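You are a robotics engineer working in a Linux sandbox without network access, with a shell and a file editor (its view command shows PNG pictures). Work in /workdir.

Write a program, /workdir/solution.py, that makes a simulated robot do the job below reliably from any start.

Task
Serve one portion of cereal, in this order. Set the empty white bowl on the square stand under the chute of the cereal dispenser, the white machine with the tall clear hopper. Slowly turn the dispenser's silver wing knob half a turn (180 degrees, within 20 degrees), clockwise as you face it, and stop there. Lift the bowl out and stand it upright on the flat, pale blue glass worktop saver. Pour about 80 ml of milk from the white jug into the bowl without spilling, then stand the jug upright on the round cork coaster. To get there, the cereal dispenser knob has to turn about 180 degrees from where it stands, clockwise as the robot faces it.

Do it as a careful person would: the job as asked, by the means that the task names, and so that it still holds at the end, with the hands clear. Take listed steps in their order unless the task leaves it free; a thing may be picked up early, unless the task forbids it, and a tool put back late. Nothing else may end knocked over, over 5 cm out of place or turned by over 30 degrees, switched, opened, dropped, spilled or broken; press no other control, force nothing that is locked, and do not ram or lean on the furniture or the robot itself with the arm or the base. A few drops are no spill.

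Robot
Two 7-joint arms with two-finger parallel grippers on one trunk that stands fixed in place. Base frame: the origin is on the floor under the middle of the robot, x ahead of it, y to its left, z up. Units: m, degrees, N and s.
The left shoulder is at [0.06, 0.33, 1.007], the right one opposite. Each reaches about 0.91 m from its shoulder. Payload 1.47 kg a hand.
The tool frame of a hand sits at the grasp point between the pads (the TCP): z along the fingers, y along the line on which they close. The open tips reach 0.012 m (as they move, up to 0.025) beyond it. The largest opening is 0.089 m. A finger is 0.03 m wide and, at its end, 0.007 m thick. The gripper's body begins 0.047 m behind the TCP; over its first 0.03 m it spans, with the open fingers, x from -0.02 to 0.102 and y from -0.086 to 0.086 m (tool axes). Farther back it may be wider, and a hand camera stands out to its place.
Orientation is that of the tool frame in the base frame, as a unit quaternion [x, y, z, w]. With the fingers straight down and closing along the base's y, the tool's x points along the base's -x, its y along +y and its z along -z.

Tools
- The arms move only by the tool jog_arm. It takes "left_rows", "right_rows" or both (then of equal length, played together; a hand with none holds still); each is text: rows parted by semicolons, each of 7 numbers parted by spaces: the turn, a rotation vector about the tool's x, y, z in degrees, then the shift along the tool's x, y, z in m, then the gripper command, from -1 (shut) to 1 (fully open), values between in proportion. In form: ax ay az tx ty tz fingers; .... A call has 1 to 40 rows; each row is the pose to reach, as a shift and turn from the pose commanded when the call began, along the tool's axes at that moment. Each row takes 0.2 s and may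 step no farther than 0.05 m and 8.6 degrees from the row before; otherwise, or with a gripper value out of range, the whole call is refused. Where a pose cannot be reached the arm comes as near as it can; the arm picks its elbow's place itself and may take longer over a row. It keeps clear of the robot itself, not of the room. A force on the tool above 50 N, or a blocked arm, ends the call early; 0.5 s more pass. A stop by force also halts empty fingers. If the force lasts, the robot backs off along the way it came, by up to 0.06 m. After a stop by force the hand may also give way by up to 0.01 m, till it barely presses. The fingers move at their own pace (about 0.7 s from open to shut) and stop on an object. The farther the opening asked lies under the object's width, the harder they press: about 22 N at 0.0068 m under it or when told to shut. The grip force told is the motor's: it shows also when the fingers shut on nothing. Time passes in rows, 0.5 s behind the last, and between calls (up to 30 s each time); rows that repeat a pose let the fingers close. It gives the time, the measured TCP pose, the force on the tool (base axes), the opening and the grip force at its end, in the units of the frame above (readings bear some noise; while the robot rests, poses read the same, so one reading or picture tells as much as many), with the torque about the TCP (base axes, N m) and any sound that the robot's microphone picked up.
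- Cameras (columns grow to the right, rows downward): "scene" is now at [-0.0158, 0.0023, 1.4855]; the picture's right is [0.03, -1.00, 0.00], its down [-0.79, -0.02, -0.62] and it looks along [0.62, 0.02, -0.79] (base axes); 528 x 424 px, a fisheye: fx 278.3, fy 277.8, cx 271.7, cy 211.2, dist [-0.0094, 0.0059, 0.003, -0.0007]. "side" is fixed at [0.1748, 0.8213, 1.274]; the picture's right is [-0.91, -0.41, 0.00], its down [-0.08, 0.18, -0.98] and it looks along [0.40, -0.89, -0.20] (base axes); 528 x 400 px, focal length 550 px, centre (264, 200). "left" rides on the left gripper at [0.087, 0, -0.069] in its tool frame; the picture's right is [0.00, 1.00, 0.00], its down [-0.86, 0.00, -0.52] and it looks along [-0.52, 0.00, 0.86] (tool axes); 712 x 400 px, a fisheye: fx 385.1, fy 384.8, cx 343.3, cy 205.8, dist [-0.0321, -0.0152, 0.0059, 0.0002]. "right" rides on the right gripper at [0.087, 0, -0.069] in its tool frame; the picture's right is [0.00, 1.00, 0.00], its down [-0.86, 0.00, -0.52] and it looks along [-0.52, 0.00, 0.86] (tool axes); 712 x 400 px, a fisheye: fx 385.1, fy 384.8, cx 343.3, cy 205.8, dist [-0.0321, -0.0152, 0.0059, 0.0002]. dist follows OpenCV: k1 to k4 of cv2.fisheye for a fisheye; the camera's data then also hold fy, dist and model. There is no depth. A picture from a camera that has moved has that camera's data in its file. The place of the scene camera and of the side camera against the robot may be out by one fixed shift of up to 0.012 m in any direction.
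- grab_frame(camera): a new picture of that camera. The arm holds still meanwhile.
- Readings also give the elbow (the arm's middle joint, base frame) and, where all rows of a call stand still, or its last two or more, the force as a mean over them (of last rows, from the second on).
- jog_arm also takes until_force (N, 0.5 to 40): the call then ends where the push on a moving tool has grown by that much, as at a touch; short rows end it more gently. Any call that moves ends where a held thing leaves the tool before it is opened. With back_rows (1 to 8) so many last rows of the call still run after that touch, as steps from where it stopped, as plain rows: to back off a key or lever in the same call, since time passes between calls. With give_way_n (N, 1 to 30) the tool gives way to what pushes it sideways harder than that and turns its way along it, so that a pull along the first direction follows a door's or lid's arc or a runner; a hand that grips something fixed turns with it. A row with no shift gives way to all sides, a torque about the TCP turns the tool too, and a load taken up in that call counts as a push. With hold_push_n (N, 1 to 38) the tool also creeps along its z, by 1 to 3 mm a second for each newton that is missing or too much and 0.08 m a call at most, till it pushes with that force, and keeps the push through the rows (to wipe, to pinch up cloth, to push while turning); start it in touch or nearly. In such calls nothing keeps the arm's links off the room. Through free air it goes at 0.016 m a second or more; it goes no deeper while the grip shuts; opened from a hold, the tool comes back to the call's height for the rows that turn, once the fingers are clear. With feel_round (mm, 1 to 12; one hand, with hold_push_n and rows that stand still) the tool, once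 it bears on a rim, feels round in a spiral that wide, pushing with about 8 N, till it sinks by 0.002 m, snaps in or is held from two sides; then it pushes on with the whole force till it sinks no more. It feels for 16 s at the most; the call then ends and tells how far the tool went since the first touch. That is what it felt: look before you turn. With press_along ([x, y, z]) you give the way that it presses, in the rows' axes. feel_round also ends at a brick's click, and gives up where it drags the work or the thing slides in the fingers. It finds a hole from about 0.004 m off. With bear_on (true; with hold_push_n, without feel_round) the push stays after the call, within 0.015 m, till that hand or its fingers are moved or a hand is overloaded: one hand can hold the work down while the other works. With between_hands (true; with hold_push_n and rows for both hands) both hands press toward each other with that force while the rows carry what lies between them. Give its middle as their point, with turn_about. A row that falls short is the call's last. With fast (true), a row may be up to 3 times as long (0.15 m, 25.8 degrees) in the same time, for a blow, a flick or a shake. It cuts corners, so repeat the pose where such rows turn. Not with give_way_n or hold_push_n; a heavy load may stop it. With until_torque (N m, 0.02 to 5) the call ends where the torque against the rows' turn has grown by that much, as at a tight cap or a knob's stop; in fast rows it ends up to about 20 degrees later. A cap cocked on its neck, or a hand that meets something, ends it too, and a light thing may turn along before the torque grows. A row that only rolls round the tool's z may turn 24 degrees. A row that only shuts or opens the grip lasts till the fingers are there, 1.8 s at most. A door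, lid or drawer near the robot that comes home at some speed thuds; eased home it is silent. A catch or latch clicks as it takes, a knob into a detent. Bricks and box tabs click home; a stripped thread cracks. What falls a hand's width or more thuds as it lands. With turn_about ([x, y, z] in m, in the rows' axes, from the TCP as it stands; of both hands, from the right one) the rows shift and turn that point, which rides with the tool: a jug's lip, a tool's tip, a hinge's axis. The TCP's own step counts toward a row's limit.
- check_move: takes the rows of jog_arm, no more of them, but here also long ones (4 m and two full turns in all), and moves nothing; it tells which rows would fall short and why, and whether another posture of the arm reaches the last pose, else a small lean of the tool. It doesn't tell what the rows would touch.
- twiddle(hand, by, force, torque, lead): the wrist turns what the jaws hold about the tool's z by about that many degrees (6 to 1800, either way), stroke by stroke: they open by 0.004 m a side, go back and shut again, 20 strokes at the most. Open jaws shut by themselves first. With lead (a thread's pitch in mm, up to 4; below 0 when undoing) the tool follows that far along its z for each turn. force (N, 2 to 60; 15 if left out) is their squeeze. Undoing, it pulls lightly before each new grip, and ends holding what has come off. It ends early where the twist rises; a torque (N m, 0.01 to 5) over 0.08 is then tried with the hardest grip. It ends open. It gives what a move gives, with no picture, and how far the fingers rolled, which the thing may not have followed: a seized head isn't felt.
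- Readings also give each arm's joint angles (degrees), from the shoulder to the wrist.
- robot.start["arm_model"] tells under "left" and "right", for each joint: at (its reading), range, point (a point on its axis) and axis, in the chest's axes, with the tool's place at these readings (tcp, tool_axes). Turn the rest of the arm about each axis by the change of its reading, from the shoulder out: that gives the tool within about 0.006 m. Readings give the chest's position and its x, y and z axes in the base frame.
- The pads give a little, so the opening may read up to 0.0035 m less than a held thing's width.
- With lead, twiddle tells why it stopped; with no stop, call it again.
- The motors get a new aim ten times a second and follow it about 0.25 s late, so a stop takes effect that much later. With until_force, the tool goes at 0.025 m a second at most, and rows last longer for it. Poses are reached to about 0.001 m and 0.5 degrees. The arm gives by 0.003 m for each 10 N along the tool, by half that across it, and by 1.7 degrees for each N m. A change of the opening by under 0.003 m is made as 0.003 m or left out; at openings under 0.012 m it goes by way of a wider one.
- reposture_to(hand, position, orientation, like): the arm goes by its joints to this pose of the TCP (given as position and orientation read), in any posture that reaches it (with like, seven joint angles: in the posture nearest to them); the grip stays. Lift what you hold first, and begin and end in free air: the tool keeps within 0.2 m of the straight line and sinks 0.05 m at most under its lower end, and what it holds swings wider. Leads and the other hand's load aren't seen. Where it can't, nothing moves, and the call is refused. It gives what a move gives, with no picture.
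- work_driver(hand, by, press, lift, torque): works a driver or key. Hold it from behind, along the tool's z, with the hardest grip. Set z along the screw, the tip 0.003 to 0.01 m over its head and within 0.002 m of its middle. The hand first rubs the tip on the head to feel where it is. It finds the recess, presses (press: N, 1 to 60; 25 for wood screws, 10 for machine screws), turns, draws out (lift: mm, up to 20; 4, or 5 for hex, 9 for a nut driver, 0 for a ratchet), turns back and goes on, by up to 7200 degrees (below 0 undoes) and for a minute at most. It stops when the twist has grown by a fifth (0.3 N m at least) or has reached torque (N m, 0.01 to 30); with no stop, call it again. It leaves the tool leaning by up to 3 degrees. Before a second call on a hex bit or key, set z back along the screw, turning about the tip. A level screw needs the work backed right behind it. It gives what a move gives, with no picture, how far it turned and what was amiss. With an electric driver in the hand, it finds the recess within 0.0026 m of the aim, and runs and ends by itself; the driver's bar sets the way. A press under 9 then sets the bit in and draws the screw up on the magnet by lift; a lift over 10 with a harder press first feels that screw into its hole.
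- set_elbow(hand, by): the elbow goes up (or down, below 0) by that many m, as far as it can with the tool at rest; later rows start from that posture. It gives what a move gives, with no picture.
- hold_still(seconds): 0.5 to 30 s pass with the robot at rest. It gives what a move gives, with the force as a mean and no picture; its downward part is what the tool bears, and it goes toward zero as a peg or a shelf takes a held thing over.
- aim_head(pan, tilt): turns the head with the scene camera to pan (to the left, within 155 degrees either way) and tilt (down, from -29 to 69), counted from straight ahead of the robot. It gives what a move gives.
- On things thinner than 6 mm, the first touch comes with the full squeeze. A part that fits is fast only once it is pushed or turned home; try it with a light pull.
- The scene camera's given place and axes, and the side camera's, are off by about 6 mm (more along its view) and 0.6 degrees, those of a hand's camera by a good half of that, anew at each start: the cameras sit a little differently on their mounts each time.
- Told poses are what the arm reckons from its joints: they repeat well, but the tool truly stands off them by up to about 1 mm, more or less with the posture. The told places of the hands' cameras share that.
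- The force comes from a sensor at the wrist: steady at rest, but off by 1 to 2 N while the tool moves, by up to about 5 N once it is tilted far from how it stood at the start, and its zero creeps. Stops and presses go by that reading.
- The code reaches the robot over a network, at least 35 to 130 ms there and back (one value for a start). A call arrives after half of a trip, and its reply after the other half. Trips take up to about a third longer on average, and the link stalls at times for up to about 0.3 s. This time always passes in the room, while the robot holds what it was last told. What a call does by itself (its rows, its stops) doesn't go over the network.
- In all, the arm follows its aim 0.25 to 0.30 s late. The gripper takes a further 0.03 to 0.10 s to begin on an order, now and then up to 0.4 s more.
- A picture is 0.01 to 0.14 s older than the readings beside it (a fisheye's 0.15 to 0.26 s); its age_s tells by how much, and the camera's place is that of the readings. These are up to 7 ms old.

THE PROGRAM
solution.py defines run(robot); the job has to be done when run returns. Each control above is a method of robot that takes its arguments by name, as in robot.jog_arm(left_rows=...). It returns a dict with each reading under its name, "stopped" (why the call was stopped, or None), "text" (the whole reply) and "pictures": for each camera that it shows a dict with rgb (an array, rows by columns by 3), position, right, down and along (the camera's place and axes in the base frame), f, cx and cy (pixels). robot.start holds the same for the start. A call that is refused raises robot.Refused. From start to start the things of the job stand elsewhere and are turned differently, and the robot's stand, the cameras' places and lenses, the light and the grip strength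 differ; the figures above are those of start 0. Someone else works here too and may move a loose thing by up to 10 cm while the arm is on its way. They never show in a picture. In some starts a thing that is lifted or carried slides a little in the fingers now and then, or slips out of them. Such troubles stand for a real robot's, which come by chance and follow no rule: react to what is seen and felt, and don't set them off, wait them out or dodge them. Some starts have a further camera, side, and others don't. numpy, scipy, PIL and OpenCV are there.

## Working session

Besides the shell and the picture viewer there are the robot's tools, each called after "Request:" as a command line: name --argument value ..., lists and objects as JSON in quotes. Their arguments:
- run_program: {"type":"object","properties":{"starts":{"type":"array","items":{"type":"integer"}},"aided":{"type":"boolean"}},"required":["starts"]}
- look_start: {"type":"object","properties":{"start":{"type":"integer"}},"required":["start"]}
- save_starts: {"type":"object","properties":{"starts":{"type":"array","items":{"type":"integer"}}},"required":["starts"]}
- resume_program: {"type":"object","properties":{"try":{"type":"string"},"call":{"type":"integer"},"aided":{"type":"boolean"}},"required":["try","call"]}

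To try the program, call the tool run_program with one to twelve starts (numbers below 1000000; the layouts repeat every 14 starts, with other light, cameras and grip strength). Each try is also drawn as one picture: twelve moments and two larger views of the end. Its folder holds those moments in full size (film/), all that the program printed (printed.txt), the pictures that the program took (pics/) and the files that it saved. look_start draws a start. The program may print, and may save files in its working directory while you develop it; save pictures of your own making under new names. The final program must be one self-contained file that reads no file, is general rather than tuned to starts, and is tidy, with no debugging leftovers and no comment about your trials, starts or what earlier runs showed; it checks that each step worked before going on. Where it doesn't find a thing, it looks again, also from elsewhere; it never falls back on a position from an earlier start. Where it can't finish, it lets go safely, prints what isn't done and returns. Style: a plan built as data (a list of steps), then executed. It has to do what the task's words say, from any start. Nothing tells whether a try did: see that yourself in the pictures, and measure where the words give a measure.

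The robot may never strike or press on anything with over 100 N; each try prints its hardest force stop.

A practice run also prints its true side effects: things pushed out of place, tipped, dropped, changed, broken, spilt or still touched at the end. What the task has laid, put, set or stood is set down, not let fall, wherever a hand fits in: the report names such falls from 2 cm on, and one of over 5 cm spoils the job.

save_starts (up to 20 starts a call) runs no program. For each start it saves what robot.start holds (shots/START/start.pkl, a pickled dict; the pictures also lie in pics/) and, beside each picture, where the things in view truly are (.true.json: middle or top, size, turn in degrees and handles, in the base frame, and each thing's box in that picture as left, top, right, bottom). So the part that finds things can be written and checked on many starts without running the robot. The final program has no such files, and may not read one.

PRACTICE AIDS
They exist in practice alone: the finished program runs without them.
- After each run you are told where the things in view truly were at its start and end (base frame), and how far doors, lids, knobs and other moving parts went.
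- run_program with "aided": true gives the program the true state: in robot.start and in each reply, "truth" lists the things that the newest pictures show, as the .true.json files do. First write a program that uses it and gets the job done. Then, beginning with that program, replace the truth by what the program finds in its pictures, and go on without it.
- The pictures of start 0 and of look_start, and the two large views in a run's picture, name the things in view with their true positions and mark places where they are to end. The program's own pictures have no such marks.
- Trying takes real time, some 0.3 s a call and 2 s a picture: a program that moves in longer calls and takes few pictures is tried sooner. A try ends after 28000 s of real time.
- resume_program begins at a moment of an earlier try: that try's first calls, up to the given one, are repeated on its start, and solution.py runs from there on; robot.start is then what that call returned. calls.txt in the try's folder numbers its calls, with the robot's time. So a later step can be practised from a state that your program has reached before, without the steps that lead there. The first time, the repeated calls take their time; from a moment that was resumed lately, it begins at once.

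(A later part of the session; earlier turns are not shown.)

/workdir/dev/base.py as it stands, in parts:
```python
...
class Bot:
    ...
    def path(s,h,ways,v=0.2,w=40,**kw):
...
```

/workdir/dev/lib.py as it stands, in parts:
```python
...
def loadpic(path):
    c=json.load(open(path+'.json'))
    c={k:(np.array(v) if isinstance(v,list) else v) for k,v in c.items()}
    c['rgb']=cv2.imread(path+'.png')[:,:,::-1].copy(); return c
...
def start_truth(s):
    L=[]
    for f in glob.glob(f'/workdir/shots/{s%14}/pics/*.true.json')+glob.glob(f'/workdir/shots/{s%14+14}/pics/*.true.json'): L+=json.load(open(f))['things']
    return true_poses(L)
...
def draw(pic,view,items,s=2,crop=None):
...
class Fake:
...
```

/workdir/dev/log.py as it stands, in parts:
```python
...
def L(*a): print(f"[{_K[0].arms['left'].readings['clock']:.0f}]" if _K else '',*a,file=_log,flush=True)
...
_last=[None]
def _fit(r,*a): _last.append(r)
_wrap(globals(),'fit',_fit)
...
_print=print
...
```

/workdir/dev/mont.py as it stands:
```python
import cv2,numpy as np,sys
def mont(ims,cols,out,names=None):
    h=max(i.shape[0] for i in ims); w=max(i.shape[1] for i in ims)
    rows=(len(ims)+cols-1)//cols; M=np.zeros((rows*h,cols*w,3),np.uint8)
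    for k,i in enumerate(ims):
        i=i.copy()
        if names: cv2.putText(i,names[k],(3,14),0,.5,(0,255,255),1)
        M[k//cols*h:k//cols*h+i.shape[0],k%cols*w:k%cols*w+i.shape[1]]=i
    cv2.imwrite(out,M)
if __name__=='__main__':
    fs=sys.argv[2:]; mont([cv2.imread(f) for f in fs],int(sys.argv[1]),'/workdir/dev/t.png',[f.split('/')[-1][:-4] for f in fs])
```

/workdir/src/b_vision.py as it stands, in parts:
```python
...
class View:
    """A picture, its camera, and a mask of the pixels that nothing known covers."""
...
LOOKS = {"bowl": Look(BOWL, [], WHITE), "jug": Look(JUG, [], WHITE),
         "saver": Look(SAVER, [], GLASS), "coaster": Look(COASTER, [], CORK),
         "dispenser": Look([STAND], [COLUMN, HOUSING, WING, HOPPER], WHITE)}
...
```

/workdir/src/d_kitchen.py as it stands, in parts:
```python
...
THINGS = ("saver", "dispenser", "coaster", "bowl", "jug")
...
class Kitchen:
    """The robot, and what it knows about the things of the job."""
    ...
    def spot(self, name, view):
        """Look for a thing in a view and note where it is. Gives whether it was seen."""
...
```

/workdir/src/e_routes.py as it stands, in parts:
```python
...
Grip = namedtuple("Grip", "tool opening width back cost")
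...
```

Request:
run_program --starts '[0,4,5,6,7,8,9,10,11,12,13,15]' --aided true

```text
start 0: the program crashed; ended at 35 s after 25 calls; force stops 0; side effects: milk jug is still touched; picture: runs/010_start0/film.png
truly, at the start (base frame, m): cereal bowl middle [0.741, 0.258, 0.933], turned -176.0 degrees; cereal dispenser stand top [0.705, 0.02, 0.916], turned -90.0 degrees; cereal dispenser knob middle [0.662, 0.02, 1.064], turned to 0.0 degrees (shut 0.0, open 360.0); glass worktop saver middle [0.71, -0.33, 0.907], turned -88.0 degrees; milk jug middle [0.523, 0.021, 0.955], turned -39.0 degrees; cork coaster middle [0.485, -0.222, 0.908], turned -111.0 degrees
truly, at the end (base frame, m): cereal bowl middle [0.741, 0.258, 0.933], turned -176.0 degrees; cereal dispenser stand top [0.705, 0.02, 0.916], turned -90.0 degrees; cereal dispenser knob middle [0.662, 0.02, 1.064], turned to 0.0 degrees (shut 0.0, open 360.0); glass worktop saver middle [0.71, -0.33, 0.907], turned -88.0 degrees; milk jug middle [0.522, 0.021, 0.973], turned -39.0 degrees; cork coaster middle [0.485, -0.222, 0.908], turned -111.0 degrees; cereal dispenser middle [0.72, 0.02, 1.1], turned -90.0 degrees; oat biscuit middle [0.917, 0.021, 0.97], turned -80.0 degrees; oat biscuit middle [0.916, 0.02, 0.948], turned -80.0 degrees; biscuit jar middle [0.92, 0.02, 0.985], turned -80.0 degrees; oat biscuit middle [0.922, 0.022, 0.981], turned -80.0 degrees; oat biscuit middle [0.917, 0.016, 0.926], turned -80.0 degrees; biscuit jar lid middle [0.92, 0.02, 1.078], turned -80.0 degrees; oat biscuit middle [0.924, 0.016, 0.959], turned -80.0 degrees; oat biscuit middle [0.923, 0.023, 0.937], turned -80.0 degrees; oat biscuit middle [0.924, 0.021, 0.915], turned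 -80.0 degrees
truly, parts that move: cereal dispenser knob turns from 0 (shut) to 360 (open) degrees: 0 at the start, 0 to 0 on the way, 0 at the end; kettle switch turns from 0 (shut) to 14 (open) degrees: 0 at the start, 0 to 0 on the way, 0 at the end
Traceback (most recent call last):
  File "solution.py", line 1475, in run
    if not carry_out(kitchen, step):
           ~~~~~~~~~^^^^^^^^^^^^^^^
  File "solution.py", line 1505, in g
    r=f(*a,**k); after(r,*a,**k); return r
  File "solution.py", line 1464, in carry_out
    step.action(kitchen, *step.arguments)
    ~~~~~~~~~~~^^^^^^^^^^^^^^^^^^^^^^^^^^
  File "solution.py", line 1269, in carry
    put(kitchen, arm, support, goals)
    ~~~^^^^^^^^^^^^^^^^^^^^^^^^^^^^^^
  File "solution.py", line 1202, in put
    kitchen.spot(support, check_hold(kitchen, arm))
                          ~~~~~~~~~~^^^^^^^^^^^^^^
  File "solution.py", line 1505, in g
    r=f(*a,**k); after(r,*a,**k); return r
  File "solution.py", line 1144, in check_hold
    sighting = kitchen.sight_load(arm, view)
  File "solution.py", line 863, in sight_load
    best = settle(expected)
  File "solution.py", line 1505, in g
    r=f(*a,**k); after(r,*a,**k); return r
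                 ~~~~~^^^^^^^^^^
TypeError: _fit() got an unexpected keyword argument 'slack'

start 4: the program crashed; ended at 36 s after 25 calls; force stops 0; side effects: milk jug is still touched; picture: runs/010_start4/film.png
truly, at the start (base frame, m): cereal bowl middle [0.595, 0.432, 0.933], turned 130.0 degrees; cereal dispenser stand top [0.705, 0.07, 0.916], turned -90.0 degrees; cereal dispenser knob middle [0.662, 0.07, 1.064], turned to 0.0 degrees (shut 0.0, open 360.0); glass worktop saver middle [0.71, -0.28, 0.907], turned -88.0 degrees; milk jug middle [0.513, -0.004, 0.955], turned -3.0 degrees; cork coaster middle [0.494, -0.266, 0.908], turned -178.0 degrees; cereal dispenser middle [0.72, 0.07, 1.1], turned -90.0 degrees
truly, at the end (base frame, m): cereal bowl middle [0.595, 0.432, 0.933], turned 130.0 degrees; cereal dispenser stand top [0.705, 0.07, 0.916], turned -90.0 degrees; cereal dispenser knob middle [0.662, 0.07, 1.064], turned to 0.0 degrees (shut 0.0, open 360.0); glass worktop saver middle [0.71, -0.28, 0.907], turned -88.0 degrees; milk jug middle [0.512, -0.004, 0.976], turned -4.0 degrees; cork coaster middle [0.494, -0.266, 0.908], turned -178.0 degrees; cereal dispenser middle [0.72, 0.07, 1.1], turned -90.0 degrees; oat biscuit middle [0.917, 0.071, 0.97], turned -80.0 degrees; oat biscuit middle [0.916, 0.07, 0.948], turned -80.0 degrees; biscuit jar middle [0.92, 0.07, 0.985], turned -80.0 degrees; oat biscuit middle [0.917, 0.066, 0.926], turned -80.0 degrees; oat biscuit middle [0.922, 0.072, 0.981], turned -80.0 degrees; biscuit jar lid middle [0.92, 0.07, 1.078], turned -80.0 degrees; oat biscuit middle [0.924, 0.066, 0.959], turned -80.0 degrees; oat biscuit middle [0.923, 0.073, 0.937], turned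 -80.0 degrees; oat biscuit middle [0.924, 0.071, 0.915], turned -80.0 degrees
truly, parts that move: cereal dispenser knob turns from 0 (shut) to 360 (open) degrees: 0 at the start, 0 to 0 on the way, 0 at the end; kettle switch turns from 0 (shut) to 14 (open) degrees: 0 at the start, 0 to 0 on the way, 0 at the end
Traceback (most recent call last):
  File "solution.py", line 1475, in run
    if not carry_out(kitchen, step):
           ~~~~~~~~~^^^^^^^^^^^^^^^
  File "solution.py", line 1505, in g
    r=f(*a,**k); after(r,*a,**k); return r
  File "solution.py", line 1464, in carry_out
    step.action(kitchen, *step.arguments)
    ~~~~~~~~~~~^^^^^^^^^^^^^^^^^^^^^^^^^^
  File "solution.py", line 1269, in carry
    put(kitchen, arm, support, goals)
    ~~~^^^^^^^^^^^^^^^^^^^^^^^^^^^^^^
  File "solution.py", line 1202, in put
    kitchen.spot(support, check_hold(kitchen, arm))
                          ~~~~~~~~~~^^^^^^^^^^^^^^
  File "solution.py", line 1505, in g
    r=f(*a,**k); after(r,*a,**k); return r
  File "solution.py", line 1144, in check_hold
    sighting = kitchen.sight_load(arm, view)
  File "solution.py", line 863, in sight_load
    best = settle(expected)
  File "solution.py", line 1505, in g
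    r=f(*a,**k); after(r,*a,**k); return r
                 ~~~~~^^^^^^^^^^
TypeError: _fit() got an unexpected keyword argument 'slack'

start 5: the program crashed; ended at 31 s after 24 calls; force stops 0; side effects: milk jug is still touched; picture: runs/010_start5/film.png
truly, at the start (base frame, m): cereal bowl middle [0.732, 0.309, 0.933], turned 157.0 degrees; cereal dispenser stand top [0.705, 0.02, 0.916], turned -90.0 degrees; cereal dispenser knob middle [0.662, 0.02, 1.064], turned to 0.0 degrees (shut 0.0, open 360.0); glass worktop saver middle [0.71, -0.33, 0.907], turned -88.0 degrees; milk jug middle [0.545, 0.03, 0.955], turned 175.0 degrees; cork coaster middle [0.479, -0.269, 0.908], turned 99.0 degrees; cereal dispenser middle [0.72, 0.02, 1.1], turned -90.0 degrees
truly, at the end (base frame, m): cereal bowl middle [0.732, 0.309, 0.933], turned 157.0 degrees; cereal dispenser stand top [0.705, 0.02, 0.916], turned -90.0 degrees; cereal dispenser knob middle [0.662, 0.02, 1.064], turned to 0.0 degrees (shut 0.0, open 360.0); glass worktop saver middle [0.71, -0.33, 0.907], turned -88.0 degrees; milk jug middle [0.545, 0.03, 0.976], turned 175.0 degrees; cork coaster middle [0.479, -0.269, 0.908], turned 99.0 degrees; cereal dispenser middle [0.72, 0.02, 1.1], turned -90.0 degrees; oat biscuit middle [0.917, 0.021, 0.97], turned -80.0 degrees; oat biscuit middle [0.916, 0.02, 0.948], turned -80.0 degrees; biscuit jar middle [0.92, 0.02, 0.985], turned -80.0 degrees; oat biscuit middle [0.922, 0.022, 0.981], turned -80.0 degrees; oat biscuit middle [0.917, 0.016, 0.926], turned -80.0 degrees; biscuit jar lid middle [0.92, 0.02, 1.078], turned -80.0 degrees; oat biscuit middle [0.924, 0.016, 0.959], turned -80.0 degrees; oat biscuit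 middle [0.923, 0.023, 0.937], turned -80.0 degrees; oat biscuit middle [0.924, 0.021, 0.915], turned -80.0 degrees
truly, parts that move: cereal dispenser knob turns from 0 (shut) to 360 (open) degrees: 0 at the start, 0 to 0 on the way, 0 at the end; kettle switch turns from 0 (shut) to 14 (open) degrees: 0 at the start, 0 to 0 on the way, 0 at the end
Traceback (most recent call last):
  File "solution.py", line 1475, in run
    if not carry_out(kitchen, step):
           ~~~~~~~~~^^^^^^^^^^^^^^^
  File "solution.py", line 1505, in g
    r=f(*a,**k); after(r,*a,**k); return r
  File "solution.py", line 1464, in carry_out
    step.action(kitchen, *step.arguments)
    ~~~~~~~~~~~^^^^^^^^^^^^^^^^^^^^^^^^^^
  File "solution.py", line 1269, in carry
    put(kitchen, arm, support, goals)
    ~~~^^^^^^^^^^^^^^^^^^^^^^^^^^^^^^
  File "solution.py", line 1202, in put
    kitchen.spot(support, check_hold(kitchen, arm))
                          ~~~~~~~~~~^^^^^^^^^^^^^^
  File "solution.py", line 1505, in g
    r=f(*a,**k); after(r,*a,**k); return r
  File "solution.py", line 1144, in check_hold
    sighting = kitchen.sight_load(arm, view)
  File "solution.py", line 863, in sight_load
    best = settle(expected)
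  File "solution.py", line 1505, in g
    r=f(*a,**k); after(r,*a,**k); return r
                 ~~~~~^^^^^^^^^^
TypeError: _fit() got an unexpected keyword argument 'slack'

start 6: the program crashed; ended at 33 s after 25 calls; force stops 0; side effects: milk jug is still touched; picture: runs/010_start6/film.png
truly, at the start (base frame, m): cereal bowl middle [0.58, 0.35, 0.933], turned -86.0 degrees; cereal dispenser stand top [0.705, -0.03, 0.916], turned -90.0 degrees; cereal dispenser knob middle [0.662, -0.03, 1.064], turned to 0.0 degrees (shut 0.0, open 360.0); glass worktop saver middle [0.71, -0.38, 0.907], turned -88.0 degrees; milk jug middle [0.511, 0.009, 0.955], turned -26.0 degrees; cork coaster middle [0.488, -0.372, 0.908], turned 28.0 degrees
truly, at the end (base frame, m): cereal bowl middle [0.58, 0.35, 0.933], turned -86.0 degrees; cereal dispenser stand top [0.705, -0.03, 0.916], turned -90.0 degrees; cereal dispenser knob middle [0.662, -0.03, 1.064], turned to 0.0 degrees (shut 0.0, open 360.0); glass worktop saver middle [0.71, -0.38, 0.907], turned -88.0 degrees; milk jug middle [0.511, 0.009, 0.975], turned -26.0 degrees; cork coaster middle [0.488, -0.372, 0.908], turned 28.0 degrees; cereal dispenser middle [0.72, -0.03, 1.1], turned -90.0 degrees; oat biscuit middle [0.917, -0.029, 0.97], turned -80.0 degrees; oat biscuit middle [0.916, -0.03, 0.948], turned -80.0 degrees; biscuit jar middle [0.92, -0.03, 0.985], turned -80.0 degrees; oat biscuit middle [0.922, -0.028, 0.981], turned -80.0 degrees; oat biscuit middle [0.917, -0.034, 0.926], turned -80.0 degrees; biscuit jar lid middle [0.92, -0.03, 1.078], turned -80.0 degrees; oat biscuit middle [0.924, -0.034, 0.959], turned -80.0 degrees; oat biscuit middle [0.923,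 -0.027, 0.937], turned -80.0 degrees; oat biscuit middle [0.924, -0.029, 0.915], turned -80.0 degrees
truly, parts that move: cereal dispenser knob turns from 0 (shut) to 360 (open) degrees: 0 at the start, 0 to 0 on the way, 0 at the end
Traceback (most recent call last):
  File "solution.py", line 1475, in run
    if not carry_out(kitchen, step):
           ~~~~~~~~~^^^^^^^^^^^^^^^
  File "solution.py", line 1505, in g
    r=f(*a,**k); after(r,*a,**k); return r
  File "solution.py", line 1464, in carry_out
    step.action(kitchen, *step.arguments)
    ~~~~~~~~~~~^^^^^^^^^^^^^^^^^^^^^^^^^^
  File "solution.py", line 1269, in carry
    put(kitchen, arm, support, goals)
    ~~~^^^^^^^^^^^^^^^^^^^^^^^^^^^^^^
  File "solution.py", line 1202, in put
    kitchen.spot(support, check_hold(kitchen, arm))
                          ~~~~~~~~~~^^^^^^^^^^^^^^
  File "solution.py", line 1505, in g
    r=f(*a,**k); after(r,*a,**k); return r
  File "solution.py", line 1144, in check_hold
    sighting = kitchen.sight_load(arm, view)
  File "solution.py", line 863, in sight_load
    best = settle(expected)
  File "solution.py", line 1505, in g
    r=f(*a,**k); after(r,*a,**k); return r
                 ~~~~~^^^^^^^^^^
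TypeError: _fit() got an unexpected keyword argument 'slack'

start 7: the program crashed; ended at 32 s after 24 calls; force stops 0; side effects: milk jug is still touched; picture: runs/010_start7/film.png
truly, at the start (base frame, m): cereal bowl middle [0.636, 0.49, 0.933], turned 114.0 degrees; cereal dispenser stand top [0.755, 0.07, 0.916], turned -90.0 degrees; cereal dispenser knob middle [0.712, 0.07, 1.064], turned to 0.0 degrees (shut 0.0, open 360.0); glass worktop saver middle [0.76, -0.28, 0.907], turned -88.0 degrees; milk jug middle [0.59, 0.095, 0.955], turned 95.0 degrees; cork coaster middle [0.54, -0.305, 0.908], turned 10.0 degrees
truly, at the end (base frame, m): cereal bowl middle [0.636, 0.49, 0.933], turned 114.0 degrees; cereal dispenser stand top [0.755, 0.07, 0.916], turned -90.0 degrees; cereal dispenser knob middle [0.712, 0.07, 1.064], turned to 0.0 degrees (shut 0.0, open 360.0); glass worktop saver middle [0.76, -0.28, 0.907], turned -88.0 degrees; milk jug middle [0.589, 0.097, 0.974], turned 96.0 degrees; cork coaster middle [0.54, -0.305, 0.908], turned 10.0 degrees; cereal dispenser middle [0.77, 0.07, 1.1], turned -90.0 degrees; oat biscuit middle [0.967, 0.071, 0.97], turned -80.0 degrees; oat biscuit middle [0.966, 0.07, 0.948], turned -80.0 degrees; biscuit jar middle [0.97, 0.07, 0.985], turned -80.0 degrees; oat biscuit middle [0.972, 0.072, 0.981], turned -80.0 degrees; oat biscuit middle [0.967, 0.066, 0.926], turned -80.0 degrees; biscuit jar lid middle [0.97, 0.07, 1.078], turned -80.0 degrees; oat biscuit middle [0.974, 0.066, 0.959], turned -80.0 degrees; oat biscuit middle [0.973, 0.073, 0.937], turned -80.0 degrees; oat biscuit middle [0.974, 0.07, 0.915], turned -80.0 degrees
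truly, parts that move: cereal dispenser knob turns from 0 (shut) to 360 (open) degrees: 0 at the start, 0 to 0 on the way, 0 at the end
Traceback (most recent call last):
  File "solution.py", line 1475, in run
    if not carry_out(kitchen, step):
           ~~~~~~~~~^^^^^^^^^^^^^^^
  File "solution.py", line 1505, in g
    r=f(*a,**k); after(r,*a,**k); return r
  File "solution.py", line 1464, in carry_out
    step.action(kitchen, *step.arguments)
    ~~~~~~~~~~~^^^^^^^^^^^^^^^^^^^^^^^^^^
  File "solution.py", line 1269, in carry
    put(kitchen, arm, support, goals)
    ~~~^^^^^^^^^^^^^^^^^^^^^^^^^^^^^^
  File "solution.py", line 1202, in put
    kitchen.spot(support, check_hold(kitchen, arm))
                          ~~~~~~~~~~^^^^^^^^^^^^^^
  File "solution.py", line 1505, in g
    r=f(*a,**k); after(r,*a,**k); return r
  File "solution.py", line 1144, in check_hold
    sighting = kitchen.sight_load(arm, view)
  File "solution.py", line 863, in sight_load
    best = settle(expected)
  File "solution.py", line 1505, in g
    r=f(*a,**k); after(r,*a,**k); return r
                 ~~~~~^^^^^^^^^^
TypeError: _fit() got an unexpected keyword argument 'slack'

start 8: the program ran to its end; ended at 40 s after 28 calls; force stops 0; side effects: none; picture: runs/010_start8/film.png
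truly, at the start (base frame, m): cereal bowl middle [0.551, 0.327, 0.933], turned 8.0 degrees; cereal dispenser stand top [0.705, 0.07, 0.916], turned -90.0 degrees; cereal dispenser knob middle [0.662, 0.07, 1.064], turned to 0.0 degrees (shut 0.0, open 360.0); glass worktop saver middle [0.71, -0.28, 0.907], turned -88.0 degrees; milk jug middle [0.48, 0.049, 0.955], turned 103.0 degrees; cork coaster middle [0.5, -0.17, 0.908], turned -90.0 degrees
truly, at the end (base frame, m): cereal bowl middle [0.551, 0.327, 0.933], turned 8.0 degrees; cereal dispenser stand top [0.705, 0.07, 0.916], turned -90.0 degrees; cereal dispenser knob middle [0.662, 0.07, 1.064], turned to 0.0 degrees (shut 0.0, open 360.0); glass worktop saver middle [0.71, -0.28, 0.907], turned -88.0 degrees; milk jug middle [0.48, 0.049, 0.955], turned 103.0 degrees; cork coaster middle [0.5, -0.17, 0.908], turned -90.0 degrees; kettle switch middle [0.671, -0.68, 0.943], turned to 0.0 degrees (shut 0.0, open 14.0)
truly, parts that move: cereal dispenser knob turns from 0 (shut) to 360 (open) degrees: 0 at the start, 0 to 0 on the way, 0 at the end; kettle switch turns from 0 (shut) to 14 (open) degrees: 0 at the start, 0 to 0 on the way, 0 at the end
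move the jug out of the way of the knob: the right arm has no clear way with the jug
move the jug out of the way of the knob: the right arm has no clear way with the jug
move the jug out of the way of the knob: the right arm has no clear way with the jug
move the jug out of the way of the knob: the right arm has no clear way with the jug
move the jug out of the way of the knob: the right arm has no clear way with the jug
not done: move the jug out of the way of the knob; set the bowl on the stand; turn the knob half a turn; stand the bowl on the saver; pour the milk; stand the jug on the coaster

start 9: the program crashed; ended at 33 s after 24 calls; force stops 0; side effects: milk jug is still touched; picture: runs/010_start9/film.png
truly, at the start (base frame, m): cereal bowl middle [0.59, 0.238, 0.933], turned 158.0 degrees; cereal dispenser stand top [0.705, 0.02, 0.916], turned -90.0 degrees; cereal dispenser knob middle [0.662, 0.02, 1.064], turned to 0.0 degrees (shut 0.0, open 360.0); glass worktop saver middle [0.71, -0.33, 0.907], turned -88.0 degrees; milk jug middle [0.522, -0.004, 0.955], turned 96.0 degrees; cork coaster middle [0.5, -0.22, 0.908], turned -90.0 degrees; cereal dispenser middle [0.72, 0.02, 1.1], turned -90.0 degrees
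truly, at the end (base frame, m): cereal bowl middle [0.59, 0.238, 0.933], turned 158.0 degrees; cereal dispenser stand top [0.705, 0.02, 0.916], turned -90.0 degrees; cereal dispenser knob middle [0.662, 0.02, 1.064], turned to 0.0 degrees (shut 0.0, open 360.0); glass worktop saver middle [0.71, -0.33, 0.907], turned -88.0 degrees; milk jug middle [0.52, -0.005, 0.973], turned 97.0 degrees; cork coaster middle [0.5, -0.22, 0.908], turned -90.0 degrees; cereal dispenser middle [0.72, 0.02, 1.1], turned -90.0 degrees; oat biscuit middle [0.917, 0.021, 0.97], turned -80.0 degrees; oat biscuit middle [0.916, 0.02, 0.948], turned -80.0 degrees; biscuit jar middle [0.92, 0.02, 0.985], turned -80.0 degrees; oat biscuit middle [0.922, 0.022, 0.981], turned -80.0 degrees; oat biscuit middle [0.917, 0.016, 0.926], turned -80.0 degrees; oat biscuit middle [0.924, 0.016, 0.959], turned -80.0 degrees; biscuit jar lid middle [0.92, 0.02, 1.078], turned -80.0 degrees; oat biscuit middle [0.923, 0.023, 0.937], turned -80.0 degrees; oat biscuit middle [0.924, 0.021, 0.915], turned -80.0 degrees
truly, parts that move: cereal dispenser knob turns from 0 (shut) to 360 (open) degrees: 0 at the start, 0 to 0 on the way, 0 at the end; kettle switch turns from 0 (shut) to 14 (open) degrees: 0 at the start, 0 to 0 on the way, 0 at the end
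Traceback (most recent call last):
  File "solution.py", line 1475, in run
    if not carry_out(kitchen, step):
           ~~~~~~~~~^^^^^^^^^^^^^^^
  File "solution.py", line 1505, in g
    r=f(*a,**k); after(r,*a,**k); return r
  File "solution.py", line 1464, in carry_out
    step.action(kitchen, *step.arguments)
    ~~~~~~~~~~~^^^^^^^^^^^^^^^^^^^^^^^^^^
  File "solution.py", line 1269, in carry
    put(kitchen, arm, support, goals)
    ~~~^^^^^^^^^^^^^^^^^^^^^^^^^^^^^^
  File "solution.py", line 1202, in put
    kitchen.spot(support, check_hold(kitchen, arm))
                          ~~~~~~~~~~^^^^^^^^^^^^^^
  File "solution.py", line 1505, in g
    r=f(*a,**k); after(r,*a,**k); return r
  File "solution.py", line 1144, in check_hold
    sighting = kitchen.sight_load(arm, view)
  File "solution.py", line 863, in sight_load
    best = settle(expected)
  File "solution.py", line 1505, in g
    r=f(*a,**k); after(r,*a,**k); return r
                 ~~~~~^^^^^^^^^^
TypeError: _fit() got an unexpected keyword argument 'slack'

start 10: the program crashed; ended at 32 s after 24 calls; force stops 0; side effects: milk jug is still touched; picture: runs/010_start10/film.png
truly, at the start (base frame, m): cereal bowl middle [0.696, 0.445, 0.933], turned -10.0 degrees; cereal dispenser stand top [0.705, 0.07, 0.916], turned -90.0 degrees; cereal dispenser knob middle [0.662, 0.07, 1.064], turned to 0.0 degrees (shut 0.0, open 360.0); glass worktop saver middle [0.71, -0.28, 0.907], turned -88.0 degrees; milk jug middle [0.523, 0.106, 0.955], turned -94.0 degrees; cork coaster middle [0.5, -0.17, 0.908], turned -90.0 degrees
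truly, at the end (base frame, m): cereal bowl middle [0.696, 0.445, 0.933], turned -10.0 degrees; cereal dispenser stand top [0.705, 0.07, 0.916], turned -90.0 degrees; cereal dispenser knob middle [0.662, 0.07, 1.064], turned to 0.0 degrees (shut 0.0, open 360.0); glass worktop saver middle [0.71, -0.28, 0.907], turned -88.0 degrees; milk jug middle [0.524, 0.106, 0.976], turned -94.0 degrees; cork coaster middle [0.5, -0.17, 0.908], turned -90.0 degrees; cereal dispenser middle [0.72, 0.07, 1.1], turned -90.0 degrees; oat biscuit middle [0.917, 0.072, 0.97], turned -80.0 degrees; oat biscuit middle [0.916, 0.07, 0.948], turned -80.0 degrees; biscuit jar middle [0.92, 0.07, 0.985], turned -80.0 degrees; oat biscuit middle [0.922, 0.073, 0.981], turned -80.0 degrees; oat biscuit middle [0.917, 0.066, 0.926], turned -80.0 degrees; biscuit jar lid middle [0.92, 0.07, 1.078], turned -80.0 degrees; oat biscuit middle [0.924, 0.067, 0.959], turned -80.0 degrees; oat biscuit middle [0.923, 0.074, 0.937], turned -80.0 degrees; oat biscuit middle [0.924, 0.071, 0.915], turned -80.0 degrees
truly, parts that move: cereal dispenser knob turns from 0 (shut) to 360 (open) degrees: 0 at the start, 0 to 0 on the way, 0 at the end; kettle switch turns from 0 (shut) to 14 (open) degrees: 0 at the start, 0 to 0 on the way, 0 at the end
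Traceback (most recent call last):
  File "solution.py", line 1475, in run
    if not carry_out(kitchen, step):
           ~~~~~~~~~^^^^^^^^^^^^^^^
  File "solution.py", line 1505, in g
    r=f(*a,**k); after(r,*a,**k); return r
  File "solution.py", line 1464, in carry_out
    step.action(kitchen, *step.arguments)
    ~~~~~~~~~~~^^^^^^^^^^^^^^^^^^^^^^^^^^
  File "solution.py", line 1269, in carry
    put(kitchen, arm, support, goals)
    ~~~^^^^^^^^^^^^^^^^^^^^^^^^^^^^^^
  File "solution.py", line 1202, in put
    kitchen.spot(support, check_hold(kitchen, arm))
                          ~~~~~~~~~~^^^^^^^^^^^^^^
  File "solution.py", line 1505, in g
    r=f(*a,**k); after(r,*a,**k); return r
  File "solution.py", line 1144, in check_hold
    sighting = kitchen.sight_load(arm, view)
  File "solution.py", line 863, in sight_load
    best = settle(expected)
  File "solution.py", line 1505, in g
    r=f(*a,**k); after(r,*a,**k); return r
                 ~~~~~^^^^^^^^^^
TypeError: _fit() got an unexpected keyword argument 'slack'

start 11: the program crashed; ended at 32 s after 24 calls; force stops 0; side effects: milk jug is still touched; picture: runs/010_start11/film.png
truly, at the start (base frame, m): cereal bowl middle [0.743, 0.404, 0.933], turned -4.0 degrees; cereal dispenser stand top [0.755, 0.12, 0.916], turned -90.0 degrees; cereal dispenser knob middle [0.712, 0.12, 1.064], turned to 0.0 degrees (shut 0.0, open 360.0); glass worktop saver middle [0.76, -0.23, 0.907], turned -88.0 degrees; milk jug middle [0.575, 0.106, 0.955], turned 10.0 degrees; cork coaster middle [0.55, -0.12, 0.908], turned -90.0 degrees
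truly, at the end (base frame, m): cereal bowl middle [0.743, 0.404, 0.933], turned -4.0 degrees; cereal dispenser stand top [0.755, 0.12, 0.916], turned -90.0 degrees; cereal dispenser knob middle [0.712, 0.12, 1.064], turned to 0.0 degrees (shut 0.0, open 360.0); glass worktop saver middle [0.76, -0.23, 0.907], turned -88.0 degrees; milk jug middle [0.575, 0.106, 0.977], turned 10.0 degrees; cork coaster middle [0.55, -0.12, 0.908], turned -90.0 degrees; cereal dispenser middle [0.77, 0.12, 1.1], turned -90.0 degrees; oat biscuit middle [0.967, 0.122, 0.97], turned -80.0 degrees; oat biscuit middle [0.966, 0.12, 0.948], turned -80.0 degrees; biscuit jar middle [0.97, 0.12, 0.985], turned -80.0 degrees; oat biscuit middle [0.972, 0.123, 0.981], turned -80.0 degrees; oat biscuit middle [0.967, 0.116, 0.926], turned -80.0 degrees; biscuit jar lid middle [0.97, 0.12, 1.078], turned -80.0 degrees; oat biscuit middle [0.974, 0.117, 0.959], turned -80.0 degrees; oat biscuit middle [0.973, 0.124, 0.937], turned -80.0 degrees; oat biscuit middle [0.974, 0.121, 0.915], turned -80.0 degrees
truly, parts that move: cereal dispenser knob turns from 0 (shut) to 360 (open) degrees: 0 at the start, 0 to 0 on the way, 0 at the end
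Traceback (most recent call last):
  File "solution.py", line 1475, in run
    if not carry_out(kitchen, step):
           ~~~~~~~~~^^^^^^^^^^^^^^^
  File "solution.py", line 1505, in g
    r=f(*a,**k); after(r,*a,**k); return r
  File "solution.py", line 1464, in carry_out
    step.action(kitchen, *step.arguments)
    ~~~~~~~~~~~^^^^^^^^^^^^^^^^^^^^^^^^^^
  File "solution.py", line 1269, in carry
    put(kitchen, arm, support, goals)
    ~~~^^^^^^^^^^^^^^^^^^^^^^^^^^^^^^
  File "solution.py", line 1202, in put
    kitchen.spot(support, check_hold(kitchen, arm))
                          ~~~~~~~~~~^^^^^^^^^^^^^^
  File "solution.py", line 1505, in g
    r=f(*a,**k); after(r,*a,**k); return r
  File "solution.py", line 1144, in check_hold
    sighting = kitchen.sight_load(arm, view)
  File "solution.py", line 863, in sight_load
    best = settle(expected)
  File "solution.py", line 1505, in g
    r=f(*a,**k); after(r,*a,**k); return r
                 ~~~~~^^^^^^^^^^
TypeError: _fit() got an unexpected keyword argument 'slack'

start 12: the program crashed; ended at 33 s after 24 calls; force stops 0; side effects: milk jug is still touched; picture: runs/010_start12/film.png
truly, at the start (base frame, m): cereal bowl middle [0.567, 0.27, 0.933], turned -132.0 degrees; cereal dispenser stand top [0.705, -0.03, 0.916], turned -90.0 degrees; cereal dispenser knob middle [0.662, -0.03, 1.064], turned to 0.0 degrees (shut 0.0, open 360.0); glass worktop saver middle [0.71, -0.38, 0.907], turned -88.0 degrees; milk jug middle [0.493, -0.1, 0.955], turned 85.0 degrees; cork coaster middle [0.502, -0.251, 0.908], turned 99.0 degrees; cereal dispenser middle [0.72, -0.03, 1.1], turned -90.0 degrees
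truly, at the end (base frame, m): cereal bowl middle [0.567, 0.27, 0.933], turned -132.0 degrees; cereal dispenser stand top [0.705, -0.03, 0.916], turned -90.0 degrees; cereal dispenser knob middle [0.662, -0.03, 1.064], turned to 0.0 degrees (shut 0.0, open 360.0); glass worktop saver middle [0.71, -0.38, 0.907], turned -88.0 degrees; milk jug middle [0.492, -0.099, 0.976], turned 86.0 degrees; cork coaster middle [0.502, -0.251, 0.908], turned 99.0 degrees; cereal dispenser middle [0.72, -0.03, 1.1], turned -90.0 degrees; oat biscuit middle [0.917, -0.029, 0.97], turned -80.0 degrees; oat biscuit middle [0.916, -0.03, 0.948], turned -80.0 degrees; biscuit jar middle [0.92, -0.03, 0.985], turned -80.0 degrees; oat biscuit middle [0.917, -0.034, 0.926], turned -80.0 degrees; oat biscuit middle [0.922, -0.028, 0.981], turned -80.0 degrees; biscuit jar lid middle [0.92, -0.03, 1.078], turned -80.0 degrees; oat biscuit middle [0.924, -0.034, 0.959], turned -80.0 degrees; oat biscuit middle [0.923, -0.027, 0.937], turned -80.0 degrees
truly, parts that move: cereal dispenser knob turns from 0 (shut) to 360 (open) degrees: 0 at the start, 0 to 0 on the way, 0 at the end
Traceback (most recent call last):
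  File "solution.py", line 1475, in run
    if not carry_out(kitchen, step):
           ~~~~~~~~~^^^^^^^^^^^^^^^
  File "solution.py", line 1505, in g
    r=f(*a,**k); after(r,*a,**k); return r
  File "solution.py", line 1464, in carry_out
    step.action(kitchen, *step.arguments)
    ~~~~~~~~~~~^^^^^^^^^^^^^^^^^^^^^^^^^^
  File "solution.py", line 1269, in carry
    put(kitchen, arm, support, goals)
    ~~~^^^^^^^^^^^^^^^^^^^^^^^^^^^^^^
  File "solution.py", line 1202, in put
    kitchen.spot(support, check_hold(kitchen, arm))
                          ~~~~~~~~~~^^^^^^^^^^^^^^
  File "solution.py", line 1505, in g
    r=f(*a,**k); after(r,*a,**k); return r
  File "solution.py", line 1144, in check_hold
    sighting = kitchen.sight_load(arm, view)
  File "solution.py", line 863, in sight_load
    best = settle(expected)
  File "solution.py", line 1505, in g
    r=f(*a,**k); after(r,*a,**k); return r
                 ~~~~~^^^^^^^^^^
TypeError: _fit() got an unexpected keyword argument 'slack'

start 13: the program crashed; ended at 35 s after 24 calls; force stops 0; side effects: milk jug is still touched; picture: runs/010_start13/film.png
truly, at the start (base frame, m): cereal bowl middle [0.613, 0.451, 0.933], turned -161.0 degrees; cereal dispenser stand top [0.755, 0.07, 0.916], turned -90.0 degrees; cereal dispenser knob middle [0.712, 0.07, 1.064], turned to 0.0 degrees (shut 0.0, open 360.0); glass worktop saver middle [0.76, -0.28, 0.907], turned -88.0 degrees; milk jug middle [0.546, 0.042, 0.955], turned -110.0 degrees; cork coaster middle [0.555, -0.218, 0.908], turned 14.0 degrees
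truly, at the end (base frame, m): cereal bowl middle [0.613, 0.451, 0.933], turned -161.0 degrees; cereal dispenser stand top [0.755, 0.07, 0.916], turned -90.0 degrees; cereal dispenser knob middle [0.712, 0.07, 1.064], turned to 0.0 degrees (shut 0.0, open 360.0); glass worktop saver middle [0.76, -0.28, 0.907], turned -88.0 degrees; milk jug middle [0.546, 0.042, 0.976], turned -109.0 degrees; cork coaster middle [0.555, -0.218, 0.908], turned 14.0 degrees; cereal dispenser middle [0.77, 0.07, 1.1], turned -90.0 degrees; oat biscuit middle [0.967, 0.071, 0.97], turned -80.0 degrees; oat biscuit middle [0.966, 0.07, 0.948], turned -80.0 degrees; biscuit jar middle [0.97, 0.07, 0.985], turned -80.0 degrees; oat biscuit middle [0.972, 0.072, 0.981], turned -80.0 degrees; oat biscuit middle [0.967, 0.066, 0.926], turned -80.0 degrees; biscuit jar lid middle [0.97, 0.07, 1.078], turned -80.0 degrees; oat biscuit middle [0.974, 0.066, 0.959], turned -80.0 degrees; oat biscuit middle [0.973, 0.073, 0.937], turned -80.0 degrees; oat biscuit middle [0.974, 0.07, 0.915], turned -80.0 degrees
truly, parts that move: cereal dispenser knob turns from 0 (shut) to 360 (open) degrees: 0 at the start, 0 to 0 on the way, 0 at the end
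Traceback (most recent call last):
  File "solution.py", line 1475, in run
    if not carry_out(kitchen, step):
           ~~~~~~~~~^^^^^^^^^^^^^^^
  File "solution.py", line 1505, in g
    r=f(*a,**k); after(r,*a,**k); return r
  File "solution.py", line 1464, in carry_out
    step.action(kitchen, *step.arguments)
    ~~~~~~~~~~~^^^^^^^^^^^^^^^^^^^^^^^^^^
  File "solution.py", line 1269, in carry
    put(kitchen, arm, support, goals)
    ~~~^^^^^^^^^^^^^^^^^^^^^^^^^^^^^^
  File "solution.py", line 1202, in put
    kitchen.spot(support, check_hold(kitchen, arm))
                          ~~~~~~~~~~^^^^^^^^^^^^^^
  File "solution.py", line 1505, in g
    r=f(*a,**k); after(r,*a,**k); return r
  File "solution.py", line 1144, in check_hold
    sighting = kitchen.sight_load(arm, view)
  File "solution.py", line 863, in sight_load
    best = settle(expected)
  File "solution.py", line 1505, in g
    r=f(*a,**k); after(r,*a,**k); return r
                 ~~~~~^^^^^^^^^^
TypeError: _fit() got an unexpected keyword argument 'slack'

start 15: the program crashed; ended at 32 s after 24 calls; force stops 0; side effects: milk jug is still touched; picture: runs/010_start15/film.png
truly, at the start (base frame, m): cereal bowl middle [0.568, 0.446, 0.933], turned -143.0 degrees; cereal dispenser stand top [0.705, 0.07, 0.916], turned -90.0 degrees; cereal dispenser knob middle [0.662, 0.07, 1.064], turned to 0.0 degrees (shut 0.0, open 360.0); glass worktop saver middle [0.71, -0.28, 0.907], turned -88.0 degrees; milk jug middle [0.548, 0.038, 0.955], turned 101.0 degrees; cork coaster middle [0.477, -0.158, 0.908], turned 84.0 degrees
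truly, at the end (base frame, m): cereal bowl middle [0.568, 0.446, 0.933], turned -143.0 degrees; cereal dispenser stand top [0.705, 0.07, 0.916], turned -90.0 degrees; cereal dispenser knob middle [0.662, 0.07, 1.064], turned to 0.0 degrees (shut 0.0, open 360.0); glass worktop saver middle [0.71, -0.28, 0.907], turned -88.0 degrees; milk jug middle [0.546, 0.038, 0.975], turned 102.0 degrees; cork coaster middle [0.477, -0.158, 0.908], turned 84.0 degrees; cereal dispenser middle [0.72, 0.07, 1.1], turned -90.0 degrees; oat biscuit middle [0.917, 0.071, 0.97], turned -80.0 degrees; oat biscuit middle [0.916, 0.07, 0.948], turned -80.0 degrees; biscuit jar middle [0.92, 0.07, 0.985], turned -80.0 degrees; oat biscuit middle [0.922, 0.072, 0.981], turned -80.0 degrees; oat biscuit middle [0.917, 0.066, 0.926], turned -80.0 degrees; oat biscuit middle [0.924, 0.066, 0.959], turned -80.0 degrees; biscuit jar lid middle [0.92, 0.07, 1.078], turned -80.0 degrees; oat biscuit middle [0.923, 0.073, 0.937], turned -80.0 degrees; oat biscuit middle [0.924, 0.071, 0.915], turned -80.0 degrees
truly, parts that move: cereal dispenser knob turns from 0 (shut) to 360 (open) degrees: 0 at the start, 0 to 0 on the way, 0 at the end; kettle switch turns from 0 (shut) to 14 (open) degrees: 0 at the start, 0 to 0 on the way, 0 at the end
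Traceback (most recent call last):
  File "solution.py", line 1475, in run
    if not carry_out(kitchen, step):
           ~~~~~~~~~^^^^^^^^^^^^^^^
  File "solution.py", line 1505, in g
    r=f(*a,**k); after(r,*a,**k); return r
  File "solution.py", line 1464, in carry_out
    step.action(kitchen, *step.arguments)
    ~~~~~~~~~~~^^^^^^^^^^^^^^^^^^^^^^^^^^
  File "solution.py", line 1269, in carry
    put(kitchen, arm, support, goals)
    ~~~^^^^^^^^^^^^^^^^^^^^^^^^^^^^^^
  File "solution.py", line 1202, in put
    kitchen.spot(support, check_hold(kitchen, arm))
                          ~~~~~~~~~~^^^^^^^^^^^^^^
  File "solution.py", line 1505, in g
    r=f(*a,**k); after(r,*a,**k); return r
  File "solution.py", line 1144, in check_hold
    sighting = kitchen.sight_load(arm, view)
  File "solution.py", line 863, in sight_load
    best = settle(expected)
  File "solution.py", line 1505, in g
    r=f(*a,**k); after(r,*a,**k); return r
                 ~~~~~^^^^^^^^^^
TypeError: _fit() got an unexpected keyword argument 'slack'
```

```bash
cd /workdir && sed -i 's/def _fit(r,\*a):/def _fit(r,*a,**k):/' dev/log.py && cat >> dev/log.py <<'E'
_run=run
def run(robot):
    try: _run(robot)
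    except Exception as e:
        L('CRASH',traceback.format_exc()); _print('CRASH',repr(e)[:150])
E
cat >> dev/lib.py <<'E'
def records(run):
    out=[]; f=open(f'/workdir/runs/{run}/views.pkl','rb')
    files=[p[:-4] for p in sorted(glob.glob(f'/workdir/runs/{run}/pics/*.png'),key=lambda p:int(os.path.basename(p).split('_')[0])) if not os.path.basename(p).startswith('000')]
    try:
        while 1:
            r=pickle.load(f); r['file']=files[r['g']-1]; out.append(r)
    except EOFError: return {r['n']:r for r in out}
def restore(r):
    k=Kitchen(Fake(r['readings'])); k.things=dict(r['things']); k.doubt=dict(r['doubt']); k.mount_errors=dict(r['mounts'])
    for s,(load,grip,o) in r['arms'].items(): a=k.arms[s]; a.load,a.grip,a.asked_opening=load,grip and Grip(*grip),o
    p=loadpic(r['file']); v=View(p,k.mount_errors[r['cam']]); v.own_arm=k.arms.get(r['cam']); return k,v,p
E
sed -n 1,30p runs/010_start8/log.txt | cut -c1-150
```

```text
[3]    #2 rep l [0.413, 0.343, 1.229] q [15, -32, -19, 107, 7, 88, -97] F [0.0, 0.5, -0.3] w 0.0889  
[5]    #3 rep l [0.359, 0.551, 1.2] q [-31, -44, -15, 131, 22, 60, -50] F [0.0, 0.7, -0.6] w 0.0889  
[6]    #4 jog l [0.36, 0.55, 1.2] q [-31, -45, -15, 131, 22, 60, -50] F [0.1, 0.6, -0.7] w 0.0889  
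[6]    #5 jog l [0.361, 0.55, 1.2] q [-30, -45, -15, 132, 23, 59, -50] F [0.1, 0.8, -0.6] w 0.0889  
[6] MOUNT [ 0.6 -1.3  3.6] 0.94
[8]    #7 rep r [0.428, -0.333, 1.203] q [16, -31, -19, 111, 8, 83, -96] F [0.2, 0.1, -0.3] w 0.0889  
[10]    #8 rep r [0.36, -0.55, 1.2] q [-30, -44, -15, 131, 22, 60, -50] F [0.0, 0.0, -0.2] w 0.0889  
[11]    #9 jog r [0.36, -0.55, 1.2] q [-30, -44, -15, 131, 22, 60, -50] F [0.2, 0.4, 0.0] w 0.0889  
[12]    #10 jog r [0.36, -0.55, 1.2] q [-30, -45, -15, 132, 22, 59, -50] F [0.0, 0.0, -0.2] w 0.0889  
[12] MOUNT [-2.   3.  -2.1] 0.91
[12]  #12 scene spot saver False sup0.94 seen0.87 n11  
[12]  #12 scene spot dispenser True sup0.62 seen1.00 n8 err(-256,-274,0,-0d) [0.449, -0.204, 0.905]
[12]  #12 scene spot coaster True sup0.91 seen0.45 n8 err(18,5,0) [0.518, -0.165, 0.905]
[12]  #12 scene spot bowl True sup0.97 seen1.00 n8 err(20,19,0) [0.571, 0.346, 0.905]
[12]  #12 scene spot jug True sup0.94 seen1.00 n20 err(17,9,0,-3d) [0.502, 0.037, 0.905]
[12]  #13 left spot saver True sup0.76 seen0.44 n8 err(2,-2,0,-0d) [0.712, -0.282, 0.905]
[12]  #15 right spot saver True sup0.99 seen0.47 n1 err(0,-0,-1,-0d) [0.71, -0.28, 0.904]
[12] MOUNT [4.3 4.1 4.2] 0.96
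[12]  #16 scene spot saver True sup0.98 seen0.57 n2 err(0,-0,-1,-0d) [0.71, -0.28, 0.904]
[12]  #16 scene spot dispenser True sup0.57 seen0.87 n9 err(-272,-273,-1,-0d) [0.433, -0.203, 0.904]
[12]  #16 scene spot coaster True sup0.93 seen0.57 n9 err(-0,0,-1) [0.5, -0.17, 0.904]
[12]  #16 scene spot bowl True sup0.97 seen1.00 n1 err(0,1,-0) [0.551, 0.328, 0.904]
[12]  #16 scene spot jug True sup0.94 seen1.00 n1 err(0,-1,-1,0d) [0.485, 0.027, 0.904]
[12] PRINT move the jug out of the way of the knob: the right arm has no clear way with the jug
[12]  #17 scene spot saver True sup0.96 seen0.59 n1 err(0,-0,-1,-0d) [0.71, -0.28, 0.904]
[12]  #17 scene spot dispenser True sup0.57 seen0.85 n9 err(-273,-273,-1,-0d) [0.432, -0.203, 0.904]
[12]  #17 scene spot coaster True sup0.93 seen0.57 n1 err(-0,0,-1) [0.5, -0.17, 0.904]
[12]  #17 scene spot bowl True sup0.97 seen1.00 n1 err(-0,0,-0) [0.551, 0.327, 0.904]
[12]  #17 scene spot jug True sup0.93 seen1.00 n1 err(-0,-1,-1,-1d) [0.484, 0.027, 0.904]
[12] PRINT move the jug out of the way of the knob: the right arm has no clear way with the jug
```

```bash
cd /workdir && grep -h "scene spot" runs/010_start*/log.txt | grep "#1[1-4] " | awk '{print $5,$6,$7,$8,$10}' | sort | awk '{printf "%s | ", $0; if (NR%3==0) print ""}' | cut -c1-200; python3 - <<'E'
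import sys; sys.path.insert(0,'dev')
from lib import *
R=records('010_start8'); k,v,p=restore(R[12])
for n in THINGS: k.spot(n,v)
T=start_truth(8)
cv2.imwrite('dev/t.png',draw(p,v,[(LOOKS[n],P) for n,P in k.things.items()],s=2))
E
```

```text
bowl True sup0.93 seen1.00 err(7,19,1) | bowl True sup0.94 seen1.00 err(8,0,1) | bowl True sup0.96 seen1.00 err(2,-3,1) | 
bowl True sup0.97 seen1.00 err(-5,-15,0) | bowl True sup0.97 seen1.00 err(-8,1,1) | bowl True sup0.97 seen1.00 err(0,-2,0) | 
bowl True sup0.97 seen1.00 err(14,-5,1) | bowl True sup0.97 seen1.00 err(14,-6,1) | bowl True sup0.97 seen1.00 err(20,19,0) | 
bowl True sup0.97 seen1.00 err(4,7,0) | bowl True sup0.97 seen1.00 err(5,3,1) | bowl True sup0.97 seen1.00 err(7,10,1) | 
coaster True sup0.91 seen0.45 err(18,5,0) | coaster True sup0.95 seen0.91 err(-5,0,0) | coaster True sup0.95 seen1.00 err(-2,-5,0) | 
coaster True sup0.95 seen1.00 err(12,-9,0) | coaster True sup0.95 seen1.00 err(2,-7,0) | coaster True sup0.96 seen1.00 err(-0,2,0) | 
coaster True sup0.96 seen1.00 err(-7,-2,0) | coaster True sup0.96 seen1.00 err(11,-17,0) | coaster True sup0.96 seen1.00 err(5,6,0) | 
coaster True sup0.96 seen1.00 err(6,-5,0) | coaster True sup0.96 seen1.00 err(8,-6,0) | coaster True sup0.96 seen1.00 err(8,6,0) | 
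dispenser True sup0.62 seen1.00 err(-256,-274,0,-0d) | dispenser True sup0.82 seen1.00 err(11,-3,0,0d) | dispenser True sup0.83 seen1.00 err(-6,-0,0,0d) | 
dispenser True sup0.85 seen1.00 err(-2,-9,0,-0d) | dispenser True sup0.85 seen1.00 err(20,-11,0,1d) | dispenser True sup0.85 seen1.00 err(6,-4,0,0d) | 
dispenser True sup0.85 seen1.00 err(7,6,0,0d) | dispenser True sup0.86 seen1.00 err(13,10,0,0d) | dispenser True sup0.88 seen1.00 err(8,-4,-0,-0d) | 
dispenser True sup0.94 seen1.00 err(18,-8,0,-1d) | dispenser True sup0.95 seen1.00 err(7,4,0,0d) | dispenser True sup0.98 seen1.00 err(-3,-2,0,-0d) | 
jug True sup0.94 seen0.66 err(1,5,0,-2d) | jug True sup0.94 seen1.00 err(17,9,0,-3d) | jug True sup0.95 seen0.68 err(-2,-9,-0,-2d) | 
jug True sup0.97 seen0.63 err(7,-5,-0,-3d) | jug True sup0.97 seen0.64 err(2,6,0,2d) | jug True sup0.97 seen0.66 err(2,-5,-0,0d) | 
jug True sup0.97 seen0.70 err(11,-11,-0,-1d) | jug True sup0.97 seen0.79 err(12,-7,0,-4d) | jug True sup0.98 seen0.81 err(-9,-0,-0,-3d) | 
jug True sup0.98 seen0.81 err(6,11,0,3d) | jug True sup0.98 seen0.82 err(-1,-1,0,3d) | jug True sup0.98 seen0.92 err(-3,-1,-0,-1d) | 
saver False sup0.94 seen0.87  | saver True sup0.95 seen0.95 err(16,-13,0,0d) | saver True sup0.98 seen1.00 err(-8,1,-0,-1d) | 
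saver True sup0.99 seen1.00 err(-2,-5,0,-0d) | saver True sup0.99 seen1.00 err(-9,-2,0,-0d) | saver True sup0.99 seen1.00 err(0,2,0,-1d) | 
saver True sup0.99 seen1.00 err(1,-7,-0,1d) | saver True sup0.99 seen1.00 err(10,-6,1,0d) | saver True sup0.99 seen1.00 err(10,9,0,1d) | 
saver True sup0.99 seen1.00 err(13,-9,0,-0d) | saver True sup0.99 seen1.00 err(5,-4,0,0d) | saver True sup0.99 seen1.00 err(7,6,0,0d) | 
```

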